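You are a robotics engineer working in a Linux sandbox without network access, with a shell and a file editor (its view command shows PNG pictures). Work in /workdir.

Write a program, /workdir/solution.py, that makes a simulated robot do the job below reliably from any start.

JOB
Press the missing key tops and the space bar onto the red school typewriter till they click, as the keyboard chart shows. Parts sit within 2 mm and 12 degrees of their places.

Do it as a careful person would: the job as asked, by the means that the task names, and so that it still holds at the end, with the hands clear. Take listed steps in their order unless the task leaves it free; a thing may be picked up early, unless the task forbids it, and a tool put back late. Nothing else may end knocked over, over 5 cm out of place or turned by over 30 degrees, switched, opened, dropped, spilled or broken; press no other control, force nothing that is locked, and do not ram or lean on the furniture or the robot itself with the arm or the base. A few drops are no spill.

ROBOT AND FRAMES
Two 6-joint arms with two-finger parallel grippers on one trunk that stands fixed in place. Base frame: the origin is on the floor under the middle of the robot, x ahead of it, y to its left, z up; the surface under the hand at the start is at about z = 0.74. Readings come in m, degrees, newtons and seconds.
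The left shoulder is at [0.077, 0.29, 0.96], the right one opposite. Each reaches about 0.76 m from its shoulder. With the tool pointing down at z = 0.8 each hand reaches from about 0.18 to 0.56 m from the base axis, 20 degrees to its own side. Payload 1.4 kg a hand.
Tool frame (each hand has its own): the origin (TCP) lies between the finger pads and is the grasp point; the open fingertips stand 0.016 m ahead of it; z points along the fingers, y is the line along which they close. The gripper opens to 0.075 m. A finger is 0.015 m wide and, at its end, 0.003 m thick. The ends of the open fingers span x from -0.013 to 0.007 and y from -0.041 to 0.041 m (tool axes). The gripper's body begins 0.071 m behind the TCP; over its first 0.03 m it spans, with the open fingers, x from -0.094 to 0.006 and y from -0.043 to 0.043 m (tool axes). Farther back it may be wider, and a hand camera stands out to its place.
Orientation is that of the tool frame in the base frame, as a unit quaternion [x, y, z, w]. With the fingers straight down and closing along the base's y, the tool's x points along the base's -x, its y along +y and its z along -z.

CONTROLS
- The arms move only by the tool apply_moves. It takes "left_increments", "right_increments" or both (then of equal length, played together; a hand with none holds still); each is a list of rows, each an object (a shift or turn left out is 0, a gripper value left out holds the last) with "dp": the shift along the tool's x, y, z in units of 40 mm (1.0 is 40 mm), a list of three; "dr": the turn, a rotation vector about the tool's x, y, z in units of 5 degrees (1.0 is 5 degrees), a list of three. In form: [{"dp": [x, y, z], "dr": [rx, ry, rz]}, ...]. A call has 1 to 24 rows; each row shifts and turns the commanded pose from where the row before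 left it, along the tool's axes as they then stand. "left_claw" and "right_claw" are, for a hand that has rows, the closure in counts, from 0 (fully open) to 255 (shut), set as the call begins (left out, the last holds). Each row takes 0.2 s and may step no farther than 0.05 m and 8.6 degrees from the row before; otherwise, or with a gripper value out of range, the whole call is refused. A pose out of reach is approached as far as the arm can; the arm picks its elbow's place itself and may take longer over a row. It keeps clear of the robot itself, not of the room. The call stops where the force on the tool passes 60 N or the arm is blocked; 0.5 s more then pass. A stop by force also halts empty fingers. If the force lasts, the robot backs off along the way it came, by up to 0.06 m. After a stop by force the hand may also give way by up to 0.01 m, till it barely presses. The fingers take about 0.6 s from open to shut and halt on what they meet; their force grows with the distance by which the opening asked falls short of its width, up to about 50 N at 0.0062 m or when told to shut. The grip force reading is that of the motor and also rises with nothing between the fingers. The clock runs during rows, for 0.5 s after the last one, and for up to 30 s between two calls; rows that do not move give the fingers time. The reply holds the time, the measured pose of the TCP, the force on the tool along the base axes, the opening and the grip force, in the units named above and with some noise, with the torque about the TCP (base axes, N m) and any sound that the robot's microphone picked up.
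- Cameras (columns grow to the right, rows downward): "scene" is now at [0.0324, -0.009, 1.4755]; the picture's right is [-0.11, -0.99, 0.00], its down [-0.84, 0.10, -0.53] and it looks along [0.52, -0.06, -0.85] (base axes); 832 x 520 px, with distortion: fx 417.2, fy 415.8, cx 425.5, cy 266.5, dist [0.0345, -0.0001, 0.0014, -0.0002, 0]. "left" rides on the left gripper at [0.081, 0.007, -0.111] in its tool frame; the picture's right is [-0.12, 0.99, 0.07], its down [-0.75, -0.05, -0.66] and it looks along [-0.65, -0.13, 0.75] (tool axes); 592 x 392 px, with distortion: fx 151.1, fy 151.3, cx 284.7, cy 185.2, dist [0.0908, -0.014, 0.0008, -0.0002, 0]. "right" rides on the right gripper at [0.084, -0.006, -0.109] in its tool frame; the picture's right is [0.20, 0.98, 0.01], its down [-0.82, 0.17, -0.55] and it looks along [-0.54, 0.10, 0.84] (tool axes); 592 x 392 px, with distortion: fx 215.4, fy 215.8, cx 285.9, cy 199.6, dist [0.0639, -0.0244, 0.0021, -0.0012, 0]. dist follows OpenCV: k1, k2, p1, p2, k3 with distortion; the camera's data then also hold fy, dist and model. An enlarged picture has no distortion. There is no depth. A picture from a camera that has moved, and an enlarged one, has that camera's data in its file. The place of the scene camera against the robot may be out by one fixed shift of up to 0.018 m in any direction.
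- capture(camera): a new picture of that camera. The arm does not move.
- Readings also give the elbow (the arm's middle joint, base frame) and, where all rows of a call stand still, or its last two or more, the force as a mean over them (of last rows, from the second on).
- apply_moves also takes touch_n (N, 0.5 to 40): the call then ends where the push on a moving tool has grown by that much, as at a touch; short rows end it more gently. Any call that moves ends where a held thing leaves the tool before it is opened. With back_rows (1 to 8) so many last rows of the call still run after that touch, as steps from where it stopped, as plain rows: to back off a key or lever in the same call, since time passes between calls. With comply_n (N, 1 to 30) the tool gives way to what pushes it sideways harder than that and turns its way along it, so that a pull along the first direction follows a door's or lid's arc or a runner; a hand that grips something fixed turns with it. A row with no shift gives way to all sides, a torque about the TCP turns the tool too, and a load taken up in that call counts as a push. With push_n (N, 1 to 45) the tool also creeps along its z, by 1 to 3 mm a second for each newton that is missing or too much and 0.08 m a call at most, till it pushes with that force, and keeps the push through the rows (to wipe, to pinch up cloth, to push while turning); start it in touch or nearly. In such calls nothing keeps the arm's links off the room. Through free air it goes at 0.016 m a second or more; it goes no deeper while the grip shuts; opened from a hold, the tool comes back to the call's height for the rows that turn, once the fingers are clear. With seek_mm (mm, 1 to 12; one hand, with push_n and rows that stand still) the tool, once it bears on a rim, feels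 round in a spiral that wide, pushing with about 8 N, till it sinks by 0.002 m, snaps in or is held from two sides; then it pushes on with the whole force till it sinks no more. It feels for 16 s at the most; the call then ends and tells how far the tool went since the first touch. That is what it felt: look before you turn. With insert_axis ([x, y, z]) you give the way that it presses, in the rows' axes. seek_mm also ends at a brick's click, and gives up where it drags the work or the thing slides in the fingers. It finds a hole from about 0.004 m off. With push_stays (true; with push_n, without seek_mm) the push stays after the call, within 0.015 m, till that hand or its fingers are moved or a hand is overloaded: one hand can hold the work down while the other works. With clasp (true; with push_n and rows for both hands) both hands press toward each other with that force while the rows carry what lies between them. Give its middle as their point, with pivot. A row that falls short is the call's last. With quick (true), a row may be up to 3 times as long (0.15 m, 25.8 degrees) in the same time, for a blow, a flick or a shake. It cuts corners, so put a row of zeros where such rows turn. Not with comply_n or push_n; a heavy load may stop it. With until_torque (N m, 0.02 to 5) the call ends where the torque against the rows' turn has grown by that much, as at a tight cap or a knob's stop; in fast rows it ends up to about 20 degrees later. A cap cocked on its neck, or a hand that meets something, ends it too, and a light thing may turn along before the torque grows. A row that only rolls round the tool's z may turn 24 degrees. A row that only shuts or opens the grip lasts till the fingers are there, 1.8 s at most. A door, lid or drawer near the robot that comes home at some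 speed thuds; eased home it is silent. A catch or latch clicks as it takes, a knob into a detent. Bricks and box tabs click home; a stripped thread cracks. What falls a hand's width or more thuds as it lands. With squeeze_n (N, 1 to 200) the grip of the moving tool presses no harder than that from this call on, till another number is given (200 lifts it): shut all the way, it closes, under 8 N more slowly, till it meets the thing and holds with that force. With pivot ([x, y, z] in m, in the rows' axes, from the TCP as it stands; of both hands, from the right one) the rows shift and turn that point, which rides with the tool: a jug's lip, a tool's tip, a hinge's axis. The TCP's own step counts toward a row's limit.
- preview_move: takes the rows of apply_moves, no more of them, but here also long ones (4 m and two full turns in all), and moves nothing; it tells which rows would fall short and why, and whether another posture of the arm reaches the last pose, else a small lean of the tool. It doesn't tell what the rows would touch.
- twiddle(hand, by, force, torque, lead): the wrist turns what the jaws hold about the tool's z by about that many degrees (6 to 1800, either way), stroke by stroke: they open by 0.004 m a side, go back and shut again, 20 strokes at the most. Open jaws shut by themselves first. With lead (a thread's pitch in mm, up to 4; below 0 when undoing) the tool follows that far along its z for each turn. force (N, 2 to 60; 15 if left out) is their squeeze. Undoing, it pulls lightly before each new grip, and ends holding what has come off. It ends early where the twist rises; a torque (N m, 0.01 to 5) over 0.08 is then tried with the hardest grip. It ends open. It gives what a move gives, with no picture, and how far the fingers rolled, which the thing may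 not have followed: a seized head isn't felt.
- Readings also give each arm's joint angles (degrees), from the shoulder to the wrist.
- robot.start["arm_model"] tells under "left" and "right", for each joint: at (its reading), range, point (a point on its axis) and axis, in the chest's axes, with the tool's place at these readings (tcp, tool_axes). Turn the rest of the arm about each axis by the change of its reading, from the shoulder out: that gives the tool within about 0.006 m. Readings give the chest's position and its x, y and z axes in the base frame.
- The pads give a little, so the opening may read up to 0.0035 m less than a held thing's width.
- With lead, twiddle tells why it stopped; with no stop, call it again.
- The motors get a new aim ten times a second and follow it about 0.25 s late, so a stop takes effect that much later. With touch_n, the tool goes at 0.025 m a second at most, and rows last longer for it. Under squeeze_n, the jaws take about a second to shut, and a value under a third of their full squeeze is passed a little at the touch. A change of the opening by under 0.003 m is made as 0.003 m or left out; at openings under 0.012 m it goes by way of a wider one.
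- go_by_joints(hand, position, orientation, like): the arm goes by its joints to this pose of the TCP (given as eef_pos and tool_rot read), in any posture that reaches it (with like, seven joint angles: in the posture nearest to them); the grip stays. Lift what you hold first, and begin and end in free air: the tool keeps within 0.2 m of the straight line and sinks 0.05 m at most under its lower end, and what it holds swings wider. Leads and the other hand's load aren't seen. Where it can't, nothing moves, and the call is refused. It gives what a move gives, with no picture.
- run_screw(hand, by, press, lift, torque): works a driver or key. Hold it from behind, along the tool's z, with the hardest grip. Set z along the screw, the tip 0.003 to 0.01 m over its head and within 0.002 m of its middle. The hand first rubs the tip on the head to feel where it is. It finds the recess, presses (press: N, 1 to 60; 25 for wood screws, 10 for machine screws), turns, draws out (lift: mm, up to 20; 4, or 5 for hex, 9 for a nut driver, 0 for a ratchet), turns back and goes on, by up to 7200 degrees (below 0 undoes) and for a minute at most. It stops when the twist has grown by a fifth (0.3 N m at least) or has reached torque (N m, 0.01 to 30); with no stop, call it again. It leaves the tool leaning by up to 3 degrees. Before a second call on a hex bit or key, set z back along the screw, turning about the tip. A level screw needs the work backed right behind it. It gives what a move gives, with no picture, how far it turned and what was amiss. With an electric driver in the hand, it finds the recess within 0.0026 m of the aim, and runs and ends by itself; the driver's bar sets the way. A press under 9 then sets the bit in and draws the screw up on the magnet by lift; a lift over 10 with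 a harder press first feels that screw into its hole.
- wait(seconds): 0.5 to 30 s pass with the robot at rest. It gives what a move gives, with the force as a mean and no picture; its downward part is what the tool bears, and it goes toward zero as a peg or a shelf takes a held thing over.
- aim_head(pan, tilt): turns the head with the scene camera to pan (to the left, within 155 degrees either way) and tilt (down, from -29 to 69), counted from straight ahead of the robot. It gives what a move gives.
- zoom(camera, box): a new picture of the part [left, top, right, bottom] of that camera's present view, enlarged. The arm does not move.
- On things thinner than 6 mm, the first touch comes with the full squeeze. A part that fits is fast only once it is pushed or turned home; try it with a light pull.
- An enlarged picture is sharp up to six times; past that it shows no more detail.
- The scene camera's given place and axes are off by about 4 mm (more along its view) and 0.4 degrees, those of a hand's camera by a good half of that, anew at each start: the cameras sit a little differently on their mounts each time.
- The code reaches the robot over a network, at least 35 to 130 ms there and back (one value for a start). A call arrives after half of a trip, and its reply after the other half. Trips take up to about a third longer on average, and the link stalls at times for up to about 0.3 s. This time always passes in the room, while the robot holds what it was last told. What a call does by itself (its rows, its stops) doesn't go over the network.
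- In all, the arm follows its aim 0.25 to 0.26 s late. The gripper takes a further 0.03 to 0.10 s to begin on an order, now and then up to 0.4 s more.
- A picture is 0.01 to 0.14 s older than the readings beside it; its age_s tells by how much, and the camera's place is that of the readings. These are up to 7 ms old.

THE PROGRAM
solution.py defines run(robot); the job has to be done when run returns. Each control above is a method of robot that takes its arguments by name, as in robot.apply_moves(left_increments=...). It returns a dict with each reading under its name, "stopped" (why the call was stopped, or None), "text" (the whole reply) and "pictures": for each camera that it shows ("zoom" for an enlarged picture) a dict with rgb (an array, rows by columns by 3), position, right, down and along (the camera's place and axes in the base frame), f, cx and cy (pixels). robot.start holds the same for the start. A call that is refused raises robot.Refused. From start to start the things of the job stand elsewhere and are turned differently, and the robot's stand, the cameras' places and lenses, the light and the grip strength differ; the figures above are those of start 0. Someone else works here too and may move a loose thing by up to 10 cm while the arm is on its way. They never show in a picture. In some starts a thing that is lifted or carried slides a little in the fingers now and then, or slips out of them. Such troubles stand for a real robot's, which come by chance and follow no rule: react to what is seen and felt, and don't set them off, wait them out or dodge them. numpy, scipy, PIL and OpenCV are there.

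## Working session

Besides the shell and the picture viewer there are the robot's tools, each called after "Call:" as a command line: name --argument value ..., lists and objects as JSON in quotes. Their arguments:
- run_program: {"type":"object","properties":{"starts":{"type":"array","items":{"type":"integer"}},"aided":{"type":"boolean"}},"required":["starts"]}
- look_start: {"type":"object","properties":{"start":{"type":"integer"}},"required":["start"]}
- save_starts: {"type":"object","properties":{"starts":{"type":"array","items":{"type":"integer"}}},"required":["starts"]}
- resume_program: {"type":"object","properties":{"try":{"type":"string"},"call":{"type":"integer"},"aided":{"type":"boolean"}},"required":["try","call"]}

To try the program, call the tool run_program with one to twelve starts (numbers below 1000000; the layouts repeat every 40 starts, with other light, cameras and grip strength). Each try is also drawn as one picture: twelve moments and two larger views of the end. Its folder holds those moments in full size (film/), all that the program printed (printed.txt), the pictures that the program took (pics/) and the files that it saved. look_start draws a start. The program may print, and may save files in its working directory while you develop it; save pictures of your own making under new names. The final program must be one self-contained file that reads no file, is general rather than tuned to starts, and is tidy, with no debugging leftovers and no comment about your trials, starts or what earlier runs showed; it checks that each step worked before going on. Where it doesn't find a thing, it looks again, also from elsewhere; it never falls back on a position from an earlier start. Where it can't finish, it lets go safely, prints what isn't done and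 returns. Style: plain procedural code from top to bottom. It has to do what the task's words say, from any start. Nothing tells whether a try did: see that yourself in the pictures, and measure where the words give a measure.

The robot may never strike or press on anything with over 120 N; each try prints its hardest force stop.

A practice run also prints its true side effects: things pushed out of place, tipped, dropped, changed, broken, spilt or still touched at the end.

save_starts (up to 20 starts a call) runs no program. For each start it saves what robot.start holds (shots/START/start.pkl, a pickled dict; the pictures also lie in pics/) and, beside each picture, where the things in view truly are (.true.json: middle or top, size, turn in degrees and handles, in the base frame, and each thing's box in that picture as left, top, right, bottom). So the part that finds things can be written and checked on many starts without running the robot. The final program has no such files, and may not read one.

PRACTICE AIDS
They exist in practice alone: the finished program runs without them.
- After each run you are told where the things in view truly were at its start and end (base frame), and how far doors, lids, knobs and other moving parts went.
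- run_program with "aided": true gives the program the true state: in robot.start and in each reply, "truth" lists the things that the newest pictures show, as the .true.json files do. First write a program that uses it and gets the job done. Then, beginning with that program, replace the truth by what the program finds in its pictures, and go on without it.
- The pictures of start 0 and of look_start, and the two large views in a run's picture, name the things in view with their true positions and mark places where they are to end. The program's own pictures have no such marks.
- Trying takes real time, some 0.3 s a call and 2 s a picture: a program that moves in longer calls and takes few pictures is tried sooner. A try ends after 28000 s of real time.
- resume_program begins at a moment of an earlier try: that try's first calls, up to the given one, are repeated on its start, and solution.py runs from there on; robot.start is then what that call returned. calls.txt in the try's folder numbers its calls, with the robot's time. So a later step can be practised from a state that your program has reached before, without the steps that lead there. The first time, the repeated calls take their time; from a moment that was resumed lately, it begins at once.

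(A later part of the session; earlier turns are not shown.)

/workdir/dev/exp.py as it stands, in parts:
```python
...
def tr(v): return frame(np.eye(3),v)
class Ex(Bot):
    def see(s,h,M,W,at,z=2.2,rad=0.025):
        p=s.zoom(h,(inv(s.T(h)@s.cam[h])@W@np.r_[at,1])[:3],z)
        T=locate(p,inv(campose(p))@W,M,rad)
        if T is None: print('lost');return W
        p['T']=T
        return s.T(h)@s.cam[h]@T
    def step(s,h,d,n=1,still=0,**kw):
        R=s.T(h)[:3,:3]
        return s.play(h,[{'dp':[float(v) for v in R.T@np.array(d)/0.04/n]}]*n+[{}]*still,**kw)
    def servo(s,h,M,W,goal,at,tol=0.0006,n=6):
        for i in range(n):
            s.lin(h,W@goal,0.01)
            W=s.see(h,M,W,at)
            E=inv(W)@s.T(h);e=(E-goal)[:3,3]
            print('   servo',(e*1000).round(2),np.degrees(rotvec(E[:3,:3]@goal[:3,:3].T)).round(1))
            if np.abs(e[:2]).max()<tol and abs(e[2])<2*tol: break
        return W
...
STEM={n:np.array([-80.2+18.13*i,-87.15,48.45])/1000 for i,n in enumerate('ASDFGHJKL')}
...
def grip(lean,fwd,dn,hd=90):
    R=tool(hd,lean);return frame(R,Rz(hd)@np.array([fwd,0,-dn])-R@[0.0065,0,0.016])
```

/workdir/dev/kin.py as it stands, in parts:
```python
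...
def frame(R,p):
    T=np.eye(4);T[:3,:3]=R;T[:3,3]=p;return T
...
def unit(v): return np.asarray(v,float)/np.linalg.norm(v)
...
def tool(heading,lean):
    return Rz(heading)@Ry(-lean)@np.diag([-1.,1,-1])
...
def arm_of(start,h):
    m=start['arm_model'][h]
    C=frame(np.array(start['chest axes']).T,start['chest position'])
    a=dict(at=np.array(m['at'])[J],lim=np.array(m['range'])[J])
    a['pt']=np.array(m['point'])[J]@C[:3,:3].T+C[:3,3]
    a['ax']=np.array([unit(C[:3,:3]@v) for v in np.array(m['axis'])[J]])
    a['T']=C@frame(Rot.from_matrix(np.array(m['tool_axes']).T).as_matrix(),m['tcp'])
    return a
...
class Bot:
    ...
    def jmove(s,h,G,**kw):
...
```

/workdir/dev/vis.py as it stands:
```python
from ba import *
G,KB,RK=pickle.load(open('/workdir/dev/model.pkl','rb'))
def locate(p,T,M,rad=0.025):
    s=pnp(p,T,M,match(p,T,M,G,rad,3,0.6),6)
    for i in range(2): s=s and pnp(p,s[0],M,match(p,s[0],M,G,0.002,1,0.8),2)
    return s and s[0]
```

```bash
cd /workdir; cat > dev/reach.py <<'E'
from exp import *
import json,glob
def cik(h,T):
    s=1 if h=='right' else -1
    x,z=T[:3,0],T[:3,2]
    w=T[:3,3]-0.166*z-0.045*x-[0.06,-0.3*s,0.96]
    phi=np.arctan2(w[1],w[0]);er=np.array([np.cos(phi),np.sin(phi),0]);en=np.array([-er[1],er[0],0])
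    d=unit(z-en*(z@en));j4=w-0.074*d
    r,hz=j4@er-0.02,j4[2];D=np.hypot(r,hz);L1,L2=0.264,0.2523
    bend=np.arccos(np.clip((D*D-L1*L1-L2*L2)/(2*L1*L2),-1,1))
    q2=np.arctan2(r,hz)-np.arctan2(L2*np.sin(bend),L1+L2*np.cos(bend));q3=bend+np.radians(13.77)
    q4=np.arctan2(d@er,d[2])%(2*np.pi)-q2-q3
    q5=np.pi/2-s*np.arcsin(z@en)
    a=np.cross(en,d);q6=np.arctan2(np.cross(a,x)@z,a@x)*s
    q=np.degrees([s*phi,q2,q3,q4,q5,q6])
    return q,min((0.5163-D)*1000,(88-abs(q[3]))*2,(118-abs(q[5]))*2,(88-abs(q[4]-90))*2)
def layout(s):
    T={}
    for f in glob.glob(f'/workdir/shots/{s}/pics/*.true.json'):
        for t in json.load(open(f))['things']: T[t['name']]=t
    t=T['red school typewriter'];sc=t['size'][0]/0.35;z=t['foot_top_z'][0]
    W=frame(Rz(t['yaw']),[*t['centre'][:2],z]);R={}
    for h in RK:
        c=[(T[f'letter {n.lower()} key top'],v) for n,v in RK[h].items() if f'letter {n.lower()} key top' in T]
        if c:
            o=np.array([t['centre']-Rz(t['yaw'])@v*sc for t,v in c]);assert o.std(0).max()<0.002,s
            R[h]=frame(Rz(c[0][0]['yaw']),o.mean(0)+[0,0,0.0045])
    return sc,W,R
if __name__=='__main__':
  st=pickle.load(open('/workdir/shots/0/start.pkl','rb'))
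  for h in('left','right'):
    a=arm_of(st,h);q=np.array([20,40,60,30,110,70.]);print(cik(h,fk(a,q)))
  ST=dict(STEM);ST['sl']=np.array([-94.7,-106,39.4])/1000;ST['sr']=np.array([111.2,-106,39.4])/1000;ST['bar']=np.array([5.5,-126,36])/1000
  for s in range(40):
    sc,W,R=layout(s)
    line=f'{s:2d} yaw {np.degrees(np.arctan2(W[1,0],W[0,0])):5.0f} '
    def marg(h,F,p,k,l): return min(cik(h,F@tr(p*sc+[0,0,dz])@grip(l,-0.003,0.0045,90+k))[1] for dz in(0,0.03))
    for h in R:
        for n in list(RK[h])[:9]+(['bar'] if h=='right' else []):
            src=RK[h].get(n,np.array([0,0.083,0]));dst=ST[n if n!='SHIFT' else 's'+h[0]]
            opts=[(k,l) for k in((90,-90) if n=='bar' else(0,90,-90)) for l in (range(20,41,5) if k==0 else range(-10,46,5))]
            m={o:min(marg(h,R[h],src,*o),max(marg(h,W,dst,kk,o[1]) for kk in((90,-90) if n=='bar' else(o[0],)))) for o in opts}
            if max([v for o,v in m.items() if o[0]==0],default=-1)>8: continue
            if max(m.values())>8:
                if n!='bar': line+=f' {n}:side'
                continue
            a=max(marg(h,R[h],src,*o) for o in opts);b=max(marg(h,W,dst,*o) for o in opts);c=max(marg('left' if h=='right' else 'right',W,dst,*o) for o in opts)
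            line+=f' {n}:'+('NOPICK%d'%a if a<8 else '')+('regrasp' if b>8 else 'relay' if c>8 else 'NOPLACE%d'%max(b,c))
    print(line)
E
cd dev; python3 reach.py; cd ..
cat > solution.py <<'E'
import sys,pickle; sys.path.insert(0,'/workdir/dev')
from exp import *
def run(robot):
    b=Ex(robot);h='right'
    W=frame(Rz(-87),[0.537,-0.037,0.74]);R=frame(Rz(-87),[0.424,-0.302,0.7655]);M=dict(RK[h])
    b.jmove('left',frame(tool(0,20),[0.3,0.45,0.98]))
    g=grip(15,0,0)
    b.jmove(h,W@tr([0.005,-0.125,0.10])@g,right_claw=255)
    W=b.see(h,KB,W,[0,-0.07,0.05])
    W=b.servo(h,KB,W,tr([0.005,-0.128,0.05])@g,[0,-0.07,0.05],0.002)
    b.lin(h,W@tr([0.005,-0.128,0.018])@g,0.008,touch_n=8)
    for i in range(9):
        b.step(h,[-0.012,0,0],2,still=2);W=b.see(h,KB,W,[0,-0.07,0.05]);print(b.r['right_force'],b.r['right_eef_pos'],W[:3,3].round(4),(inv(W)@b.T(h)@[0.0065,0,0.016,1]).round(4))
    b.step(h,[0.01,0,0],2)
    b.step(h,[0,0,0.1],5)
    b.jmove(h,R@tr([0,-0.02,0.06])@g)
    R=b.see(h,M,R,[0,-0.02,0],1.5)
    R=b.servo(h,M,R,tr([0.024,-0.065,0.0])@g,[0,-0.02,0],0.002)
    b.step(h,[0,0,-0.022],4)
    for i in range(7):
        b.step(h,[-0.012,0,0],2,still=2);R=b.see(h,M,R,[0,-0.02,0]);print(b.r['right_force'],b.r['right_eef_pos'],R[:3,3].round(4),(inv(R)@b.T(h)@[0.0065,0,0.016,1]).round(4))
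    b.step(h,[0,0,0.1],5)
E
```

```text
(array([ 19.90471467,  40.08027483,  59.79628728,  30.09353873, 109.93358258,  69.93825691]), np.float64(41.06762192812774))
(array([ 19.86669404,  40.04658742,  59.87458659,  30.04178489, 109.89539063,  69.90450689]), np.float64(41.2055732850084))
 0 yaw   -87 
 1 yaw   -86  L:side
 2 yaw   -72 
 3 yaw   175  S:side N:side SHIFT:side G:side V:side D:side Z:side B:relay X:relay SHIFT:relay C:relay J:relay F:relay M:relay A:relay H:relay bar:relay
 4 yaw  -100 
 5 yaw   -92 
 6 yaw   -75 
 7 yaw  -105 
 8 yaw  -105  K:relay L:relay A:relay
 9 yaw   -94 
10 yaw   -95  X:side A:relay
11 yaw  -115 
12 yaw   -82 
13 yaw  -106 
14 yaw  -180  B:side X:relay SHIFT:side C:side J:side F:side M:side A:relay H:side
15 yaw  -103  X:side A:relay
16 yaw  -180  S:NOPLACE-31 N:side K:side L:side SHIFT:NOPLACE-57 G:side V:side D:NOPLACE-14 Z:NOPLACE-37 B:relay X:NOPLACE-19 SHIFT:relay C:NOPLACE-2 J:relay F:NOPLACE2 M:relay A:NOPLACE-48 H:relay bar:relay
17 yaw    34  B:relay X:relay SHIFT:relay C:relay J:relay F:relay M:relay A:relay H:relay bar:NOPICK-87relay
18 yaw   -86  L:side
19 yaw    69  S:NOPLACE-95 N:NOPLACE-148 K:NOPLACE-150 L:NOPLACE-161 SHIFT:NOPLACE-97 G:NOPLACE-121 V:NOPLACE-130 D:NOPLACE-103 Z:NOPLACE-104 B:NOPLACE-139 X:NOPLACE-112 SHIFT:NOPLACE-202 C:NOPLACE-121 J:NOPLACE-140 F:NOPLACE-112 M:NOPLACE-158 A:NOPLACE-87 H:NOPLACE-130 bar:NOPLACE-159
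20 yaw   -95  N:relay K:relay L:relay G:relay
21 yaw   -75  N:side K:relay L:relay G:side bar:NOPICK6regrasp
22 yaw  -106  A:side
23 yaw  -105  K:relay L:relay A:side bar:NOPICK-7regrasp
24 yaw   -99  B:relay X:relay C:relay J:relay F:relay M:relay A:relay H:relay bar:NOPICK-48relay
25 yaw  -113 
26 yaw   -77 
27 yaw  -179  S:NOPLACE-28 N:side K:side L:side SHIFT:NOPLACE-50 G:side V:side D:NOPLACE-12 Z:NOPLACE-31 B:relay X:NOPLACE-14 SHIFT:relay C:NOPLACE1 J:relay F:NOPLACE4 M:relay A:NOPLACE-44 H:relay bar:relay
28 yaw   -87  N:relay K:relay L:relay bar:NOPICK-9regrasp
29 yaw   -96  K:relay L:relay
30 yaw   -66  L:regrasp A:relay bar:relay
31 yaw   -92 
32 yaw   -73  N:side K:side L:relay G:side bar:NOPICK-24regrasp
33 yaw   103  S:NOPLACE-94 N:NOPLACE-77 K:NOPLACE-52 L:NOPLACE-47 SHIFT:NOPLACE-125 G:NOPLACE-71 V:NOPLACE-91 D:NOPLACE-86 Z:NOPLACE-115 B:NOPLACE-84 X:NOPLACE-106 SHIFT:NOPLACE-53 C:NOPLACE-98 J:NOPLACE-58 F:NOPLACE-78 M:NOPLACE-71 A:NOPLACE-103 H:NOPLACE-64 bar:NOPLACE-100
34 yaw   -26  N:side K:side L:side G:side V:side
35 yaw   -84 
36 yaw  -104 
37 yaw   179  S:NOPLACE-27 N:side K:side L:side SHIFT:NOPLACE-48 G:side V:side D:NOPLACE-11 Z:NOPLACE-30 B:relay X:NOPLACE-13 SHIFT:side C:NOPLACE2 J:relay F:NOPLACE4 M:relay A:NOPLACE-43 H:relay bar:relay
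38 yaw  -100 
39 yaw   -79 
```

Call:
run_program --starts '[0]' --aided true

```text
start 0: the program ran to its end; ended at 50 s after 48 calls; force stops 0; side effects: none; picture: runs/011_start0/film.png
truly, at the start (base frame, m): red school typewriter middle [0.537, -0.037, 0.816], turned -87.0 degrees; space bar middle [0.507, -0.298, 0.762], turned -87.0 degrees; letter a key top middle [0.383, -0.304, 0.761], turned -87.0 degrees; letter s key top middle [0.452, 0.314, 0.761], turned -89.0 degrees; letter d key top middle [0.37, 0.265, 0.761], turned -89.0 degrees; letter f key top middle [0.426, -0.349, 0.761], turned -87.0 degrees; letter g key top middle [0.413, 0.218, 0.761], turned -89.0 degrees; letter h key top middle [0.385, -0.351, 0.761], turned -87.0 degrees; letter j key top middle [0.424, -0.302, 0.761], turned -87.0 degrees; letter k key top middle [0.454, 0.219, 0.761], turned -89.0 degrees; letter l key top middle [0.411, 0.313, 0.761], turned -89.0 degrees; letter z key top middle [0.371, 0.217, 0.761], turned -89.0 degrees; letter x key top middle [0.465, -0.3, 0.761], turned -87.0 degrees; letter c key top middle [0.422, -0.255, 0.761], turned -87.0 degrees; letter v key top middle [0.369, 0.312, 0.761], turned -89.0 degrees; letter b key top middle [0.463, -0.252, 0.761], turned -87.0 degrees
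truly, at the end (base frame, m): red school typewriter middle [0.537, -0.037, 0.816], turned -87.0 degrees; space bar middle [0.5, -0.301, 0.762], turned -88.0 degrees; letter a key top middle [0.376, -0.305, 0.761], turned -88.0 degrees; letter s key top middle [0.452, 0.314, 0.761], turned -89.0 degrees; letter d key top middle [0.37, 0.265, 0.761], turned -89.0 degrees; letter f key top middle [0.419, -0.351, 0.761], turned -88.0 degrees; letter g key top middle [0.413, 0.218, 0.761], turned -89.0 degrees; letter h key top middle [0.377, -0.352, 0.761], turned -88.0 degrees; letter j key top middle [0.417, -0.303, 0.761], turned -88.0 degrees; letter k key top middle [0.454, 0.219, 0.761], turned -89.0 degrees; letter l key top middle [0.411, 0.313, 0.761], turned -89.0 degrees; letter z key top middle [0.371, 0.217, 0.761], turned -89.0 degrees; letter x key top middle [0.459, -0.302, 0.761], turned -88.0 degrees; letter c key top middle [0.416, -0.256, 0.761], turned -88.0 degrees; letter v key top middle [0.369, 0.312, 0.761], turned -89.0 degrees; letter b key top middle [0.457, -0.255, 0.761], turned -88.0 degrees
   servo [-0.8  -0.36 -3.61] [ 0.2 -0.5 -0. ]
[2.4, 0.6, -0.7] [0.4069, -0.0544, 0.7782] [ 0.5395 -0.0444  0.7419] [ 0.0053 -0.1352  0.0175  1.    ]
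[4.2, 1.3, -1.7] [0.4048, -0.0537, 0.7791] [ 0.5378 -0.0436  0.741 ] [ 0.0046 -0.1352  0.0184  1.    ]
[6.9, 0.2, -1.8] [0.4017, -0.0528, 0.7811] [ 0.5359 -0.0429  0.7397] [ 0.0035 -0.1359  0.0207  1.    ]
[8.7, -0.7, -1.9] [0.399, -0.0513, 0.7838] [ 0.5349 -0.0422  0.7391] [ 0.002  -0.137   0.0238  1.    ]
[1.1, 0.8, -0.5] [0.3585, -0.0552, 0.7814] [ 0.5382 -0.0456  0.7403] [ 0.0038 -0.1826  0.0205  1.    ]
[0.9, 0.3, -0.5] [0.3434, -0.0549, 0.7809] [ 0.5386 -0.0464  0.7396] [ 0.0026 -0.1982  0.0205  1.    ]
[1.3, 0.0, -0.4] [0.3316, -0.0545, 0.7807] [ 0.5382 -0.0468  0.7394] [ 0.0017 -0.2097  0.0199  1.    ]
lost
[0.8, 0.9, -0.9] [0.3206, -0.0542, 0.7812] [ 0.5382 -0.0468  0.7394] [ 0.0012 -0.2207  0.0201  1.    ]
lost
[1.6, 0.3, -1.2] [0.3089, -0.0543, 0.7804] [ 0.5382 -0.0468  0.7394] [ 0.0011 -0.2324  0.019   1.    ]
   servo [-5.71  3.55 -2.84] [ 0.  -0.1  0. ]
   servo [-0.73 -0.5  -1.47] [-0.1 -0.  -0. ]
[-1.9, 0.6, 27.5] [0.3598, -0.3299, 0.7654] [ 0.424  -0.3049  0.7643] [ 0.0243 -0.0658 -0.0147  1.    ]
[0.0, -0.1, 17.6] [0.3583, -0.3304, 0.7661] [ 0.4233 -0.3053  0.7647] [ 0.0244 -0.0659 -0.0146  1.    ]
[4.5, 0.4, 4.6] [0.3524, -0.3307, 0.7667] [ 0.4208 -0.3057  0.7649] [ 0.0245 -0.0686 -0.0144  1.    ]
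[4.7, 0.9, 4.1] [0.3392, -0.3307, 0.7671] [ 0.4168 -0.3068  0.765 ] [ 0.0244 -0.0776 -0.014   1.    ]
lost
[1.1, -0.6, -1.0] [0.3032, -0.3288, 0.7627] [ 0.4168 -0.3068  0.765 ] [ 0.0228 -0.1152 -0.0183  1.    ]
   ! {'right hand out of reach, approached as far as the arm can': "row 2 (row 2: the arm would meet the robot's body; short by 0.006 m and 0.0 degrees)"}
lost
[1.9, 0.6, -0.1] [0.2966, -0.3286, 0.7626] [ 0.4168 -0.3068  0.765 ] [ 0.0226 -0.1219 -0.0184  1.    ]
   ! {'right hand out of reach, approached as far as the arm can': "row 1 (row 1: the arm would meet the robot's body; short by 0.006 m and 0.0 degrees)"}
lost
[1.5, -0.1, -0.5] [0.2966, -0.3286, 0.7626] [ 0.4168 -0.3068  0.765 ] [ 0.0226 -0.1219 -0.0184  1.    ]
```

```bash
cd /workdir && ls -la . dev runs && cat dev/kin.py && cat dev/reach.py
```

```text
.:
total 44
drwxr-xr-x  9 agent agent 4096 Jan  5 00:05 .
drwxr-xr-x 22 root  root  4096 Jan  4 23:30 ..
drwxr-xr-x  2 agent agent 4096 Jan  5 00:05 __pycache__
drwxr-xr-x  3 agent agent 4096 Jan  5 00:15 dev
-rw-r--r--  1 agent agent  799 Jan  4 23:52 mos.py
drwxr-xr-x  2 agent agent 4096 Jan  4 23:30 pics
drwxr-xr-x 10 agent agent 4096 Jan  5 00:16 runs
drwxr-xr-x 42 agent agent 4096 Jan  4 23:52 shots
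-rw-r--r--  1 agent agent 1147 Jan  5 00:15 solution.py
drwxr-xr-x  3 agent agent 4096 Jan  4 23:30 start0
drwxr-xr-x  2 agent agent 4096 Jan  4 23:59 tmp

dev:
total 10524
drwxr-xr-x 3 agent agent    4096 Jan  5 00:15 .
drwxr-xr-x 9 agent agent    4096 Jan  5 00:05 ..
drwxr-xr-x 2 agent agent    4096 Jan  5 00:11 __pycache__
-rw-r--r-- 1 agent agent    5170 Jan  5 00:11 ba.py
-rw-r--r-- 1 agent agent    2087 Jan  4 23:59 ba2.py
-rw-r--r-- 1 agent agent    3068 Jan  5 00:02 barack.py
-rw-r--r-- 1 agent agent    1058 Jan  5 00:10 dish.py
-rw-r--r-- 1 agent agent    2367 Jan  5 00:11 exp.py
-rw-r--r-- 1 agent agent     993 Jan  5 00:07 fing.py
-rw-r--r-- 1 agent agent    1894 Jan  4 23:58 init_model.py
-rw-r--r-- 1 agent agent    1247 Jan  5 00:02 kfit.py
-rw-r--r-- 1 agent agent    4381 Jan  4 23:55 kin.py
-rw-r--r-- 1 agent agent    1878 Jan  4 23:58 m0.pkl
-rw-r--r-- 1 agent agent  913406 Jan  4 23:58 m1.pkl
-rw-r--r-- 1 agent agent 4407515 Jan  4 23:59 m2.pkl
-rw-r--r-- 1 agent agent     823 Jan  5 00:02 mkmodel.py
-rw-r--r-- 1 agent agent 1595951 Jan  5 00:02 model.pkl
-rw-r--r-- 1 agent agent 3774661 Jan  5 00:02 r1.pkl
-rw-r--r-- 1 agent agent    2839 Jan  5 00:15 reach.py
-rw-r--r-- 1 agent agent    1401 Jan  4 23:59 stems.py
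-rw-r--r-- 1 agent agent     246 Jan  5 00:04 vis.py

runs:
total 40
drwxr-xr-x 10 agent agent 4096 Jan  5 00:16 .
drwxr-xr-x  9 agent agent 4096 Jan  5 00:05 ..
drwxr-xr-x  3 agent agent 4096 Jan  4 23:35 002_start1
drwxr-xr-x  4 agent agent 4096 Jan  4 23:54 005_start0
drwxr-xr-x  4 agent agent 4096 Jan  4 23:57 006_start0
drwxr-xr-x  4 agent agent 4096 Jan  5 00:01 007_start0
drwxr-xr-x  4 agent agent 4096 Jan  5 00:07 008_start0
drwxr-xr-x  4 agent agent 4096 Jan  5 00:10 009_start0
drwxr-xr-x  4 agent agent 4096 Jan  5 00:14 010_start0
drwxr-xr-x  4 agent agent 4096 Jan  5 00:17 011_start0
import numpy as np, cv2
from scipy.spatial.transform import Rotation as Rot

def rot(v): return cv2.Rodrigues(np.asarray(v,float))[0]
def rotvec(R): return Rot.from_matrix(R).as_rotvec()
def frame(R,p):
    T=np.eye(4);T[:3,:3]=R;T[:3,3]=p;return T
inv=np.linalg.inv
def unit(v): return np.asarray(v,float)/np.linalg.norm(v)
def Rz(d): return rot([0,0,np.radians(d)])
def Ry(d): return rot([0,np.radians(d),0])
def Rx(d): return rot([np.radians(d),0,0])
def tool(heading,lean):
    return Rz(heading)@Ry(-lean)@np.diag([-1.,1,-1])
J=[0,1,3,4,5,6]
def arm_of(start,h):
    m=start['arm_model'][h]
    C=frame(np.array(start['chest axes']).T,start['chest position'])
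    a=dict(at=np.array(m['at'])[J],lim=np.array(m['range'])[J])
    a['pt']=np.array(m['point'])[J]@C[:3,:3].T+C[:3,3]
    a['ax']=np.array([unit(C[:3,:3]@v) for v in np.array(m['axis'])[J]])
    a['T']=C@frame(Rot.from_matrix(np.array(m['tool_axes']).T).as_matrix(),m['tcp'])
    return a
def fk(a,q,full=False):
    T=np.eye(4);P=[];A=[]
    for p,w,d in zip(a['pt'],a['ax'],np.radians(q-a['at'])):
        P.append(T[:3,:3]@p+T[:3,3]);A.append(T[:3,:3]@w)
        R=rot(w*d);T=T@frame(R,p-R@p)
    T=T@a['T']
    return (T,np.array(P),np.array(A)) if full else T
def ik(a,G,q=None,margin=3):
    q=np.array([20,35,70,50,90,0.]) if q is None else np.array(q,float)
    lo=a['lim'][:,0]+margin;hi=a['lim'][:,1]-margin;lo[2]=22
    for i in range(40):
        T,P,A=fk(a,q,True)
        e=np.r_[G[:3,3]-T[:3,3],0.2*rotvec(G[:3,:3]@T[:3,:3].T)]
        if np.linalg.norm(e)<1e-4: return q
        Jm=np.c_[np.cross(A,T[:3,3]-P),0.2*A].T
        d=np.degrees(np.linalg.solve(Jm.T@Jm+1e-5*np.eye(6),Jm.T@e))
        q=np.clip(q+d*min(1,25/np.abs(d).max()),lo,hi)
    return None
def pose(r,h):
    return frame(Rot.from_quat(r[h+'_tool_rot']).as_matrix(),r[h+'_eef_pos'])
def joints(r,h): return np.array(r[h+'_joint angles'])[J]
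def campose(p):
    return frame(Rot.from_matrix(np.array([p['right'],p['down'],p['along']]).T).as_matrix(),p['position'])
def rows_of(T0,Ts):
    rows=[]
    for T in Ts:
        D=inv(T0)@T
        rows.append({'dp':[float(x) for x in D[:3,3]/0.04],'dr':[float(x) for x in np.degrees(rotvec(D[:3,:3]))/5]});T0=T
    return rows
def line(T0,T1,step=0.03,turn=6):
    rv=rotvec(T0[:3,:3].T@T1[:3,:3]);d=T1[:3,3]-T0[:3,3]
    n=int(max(1,np.ceil(np.linalg.norm(d)/step),np.ceil(np.degrees(np.linalg.norm(rv))/turn)))
    return [frame(T0[:3,:3]@rot(rv*i/n),T0[:3,3]+d*i/n) for i in range(1,n+1)]
class Bot:
    def __init__(s,robot,start=None):
        s.robot=robot;s.r=robot.start;st=start or robot.start
        s.arm={h:arm_of(st,h) for h in('left','right')}
        s.cam={h:inv(pose(st,h))@campose(st['pictures'][h]) for h in s.arm}
        s.lens={h:st['pictures'][h] for h in st['pictures']}
        s.log=[]
    def T(s,h): return pose(s.r,h)
    def play(s,h,rows,**kw):
        for i in range(0,len(rows),24):
            s.r=s.robot.apply_moves(**{h+'_increments':rows[i:i+24]},**kw)
            ex={k:v for k,v in s.r.items() if not k.startswith(('left_','right_','chest','head')) and k not in('text','pictures','truth','clock') and v is not None and 'joints allow' not in k}
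            if ex: print('   !',ex)
        return s.r
    def lin(s,h,G,step=0.03,still=0,**kw):
        return s.play(h,rows_of(s.T(h),line(s.T(h),G,step))+[{}]*still,**kw)
    def jmove(s,h,G,**kw):
        a=s.arm[h];q0=ik(a,s.T(h),joints(s.r,h),-2);q1=ik(a,G)
        if q0 is None: q0=joints(s.r,h)
        if q1 is None: print('no ik');return None
        n=int(np.ceil(np.abs(q1-q0).max()/4))+1
        while True:
            rows=rows_of(s.T(h),[fk(a,q0+(q1-q0)*i/n) for i in range(1,n+1)])
            if max(np.linalg.norm(r['dp']) for r in rows)<1.2 and max(np.linalg.norm(r['dr']) for r in rows)<1.65: break
            n+=2
        return s.play(h,rows+[{}],**kw)
    def zoom(s,c,pc,z,tag=None):
        L=s.lens[c];K=np.array([[L['f'],0,L['cx']],[0,L['fy'],L['cy']],[0,0,1]])
        u,v=(K@pc)[:2]/pc[2]
        H,W=L['rgb'].shape[:2];w=W/z/2;hh=H/z/2
        u=np.clip(u,w,W-w);v=np.clip(v,hh,H-hh)
        q=s.robot.zoom(camera=c,box=[int(round(x)) for x in(u-w,v-hh,u+w,v+hh)])
        p=q['pictures']['zoom'];p['cam']=c;p['tag']=tag;p['truth']=q.get('truth');p['r']={k:v for k,v in s.r.items() if k not in('pictures','text','truth','arm_model')}
        s.log.append(p);return p
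from exp import *
import json,glob
def cik(h,T):
    s=1 if h=='right' else -1
    x,z=T[:3,0],T[:3,2]
    w=T[:3,3]-0.166*z-0.045*x-[0.06,-0.3*s,0.96]
    phi=np.arctan2(w[1],w[0]);er=np.array([np.cos(phi),np.sin(phi),0]);en=np.array([-er[1],er[0],0])
    d=unit(z-en*(z@en));j4=w-0.074*d
    r,hz=j4@er-0.02,j4[2];D=np.hypot(r,hz);L1,L2=0.264,0.2523
    bend=np.arccos(np.clip((D*D-L1*L1-L2*L2)/(2*L1*L2),-1,1))
    q2=np.arctan2(r,hz)-np.arctan2(L2*np.sin(bend),L1+L2*np.cos(bend));q3=bend+np.radians(13.77)
    q4=np.arctan2(d@er,d[2])%(2*np.pi)-q2-q3
    q5=np.pi/2-s*np.arcsin(z@en)
    a=np.cross(en,d);q6=np.arctan2(np.cross(a,x)@z,a@x)*s
    q=np.degrees([s*phi,q2,q3,q4,q5,q6])
    return q,min((0.5163-D)*1000,(88-abs(q[3]))*2,(118-abs(q[5]))*2,(88-abs(q[4]-90))*2)
def layout(s):
    T={}
    for f in glob.glob(f'/workdir/shots/{s}/pics/*.true.json'):
        for t in json.load(open(f))['things']: T[t['name']]=t
    t=T['red school typewriter'];sc=t['size'][0]/0.35;z=t['foot_top_z'][0]
    W=frame(Rz(t['yaw']),[*t['centre'][:2],z]);R={}
    for h in RK:
        c=[(T[f'letter {n.lower()} key top'],v) for n,v in RK[h].items() if f'letter {n.lower()} key top' in T]
        if c:
            o=np.array([t['centre']-Rz(t['yaw'])@v*sc for t,v in c]);assert o.std(0).max()<0.002,s
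            R[h]=frame(Rz(c[0][0]['yaw']),o.mean(0)+[0,0,0.0045])
    return sc,W,R
if __name__=='__main__':
  st=pickle.load(open('/workdir/shots/0/start.pkl','rb'))
  for h in('left','right'):
    a=arm_of(st,h);q=np.array([20,40,60,30,110,70.]);print(cik(h,fk(a,q)))
  ST=dict(STEM);ST['sl']=np.array([-94.7,-106,39.4])/1000;ST['sr']=np.array([111.2,-106,39.4])/1000;ST['bar']=np.array([5.5,-126,36])/1000
  for s in range(40):
    sc,W,R=layout(s)
    line=f'{s:2d} yaw {np.degrees(np.arctan2(W[1,0],W[0,0])):5.0f} '
    def marg(h,F,p,k,l): return min(cik(h,F@tr(p*sc+[0,0,dz])@grip(l,-0.003,0.0045,90+k))[1] for dz in(0,0.03))
    for h in R:
        for n in list(RK[h])[:9]+(['bar'] if h=='right' else []):
            src=RK[h].get(n,np.array([0,0.083,0]));dst=ST[n if n!='SHIFT' else 's'+h[0]]
            opts=[(k,l) for k in((90,-90) if n=='bar' else(0,90,-90)) for l in (range(20,41,5) if k==0 else range(-10,46,5))]
            m={o:min(marg(h,R[h],src,*o),max(marg(h,W,dst,kk,o[1]) for kk in((90,-90) if n=='bar' else(o[0],)))) for o in opts}
            if max([v for o,v in m.items() if o[0]==0],default=-1)>8: continue
            if max(m.values())>8:
                if n!='bar': line+=f' {n}:side'
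                continue
            a=max(marg(h,R[h],src,*o) for o in opts);b=max(marg(h,W,dst,*o) for o in opts);c=max(marg('left' if h=='right' else 'right',W,dst,*o) for o in opts)
            line+=f' {n}:'+('NOPICK%d'%a if a<8 else '')+('regrasp' if b>8 else 'relay' if c>8 else 'NOPLACE%d'%max(b,c))
    print(line)
```

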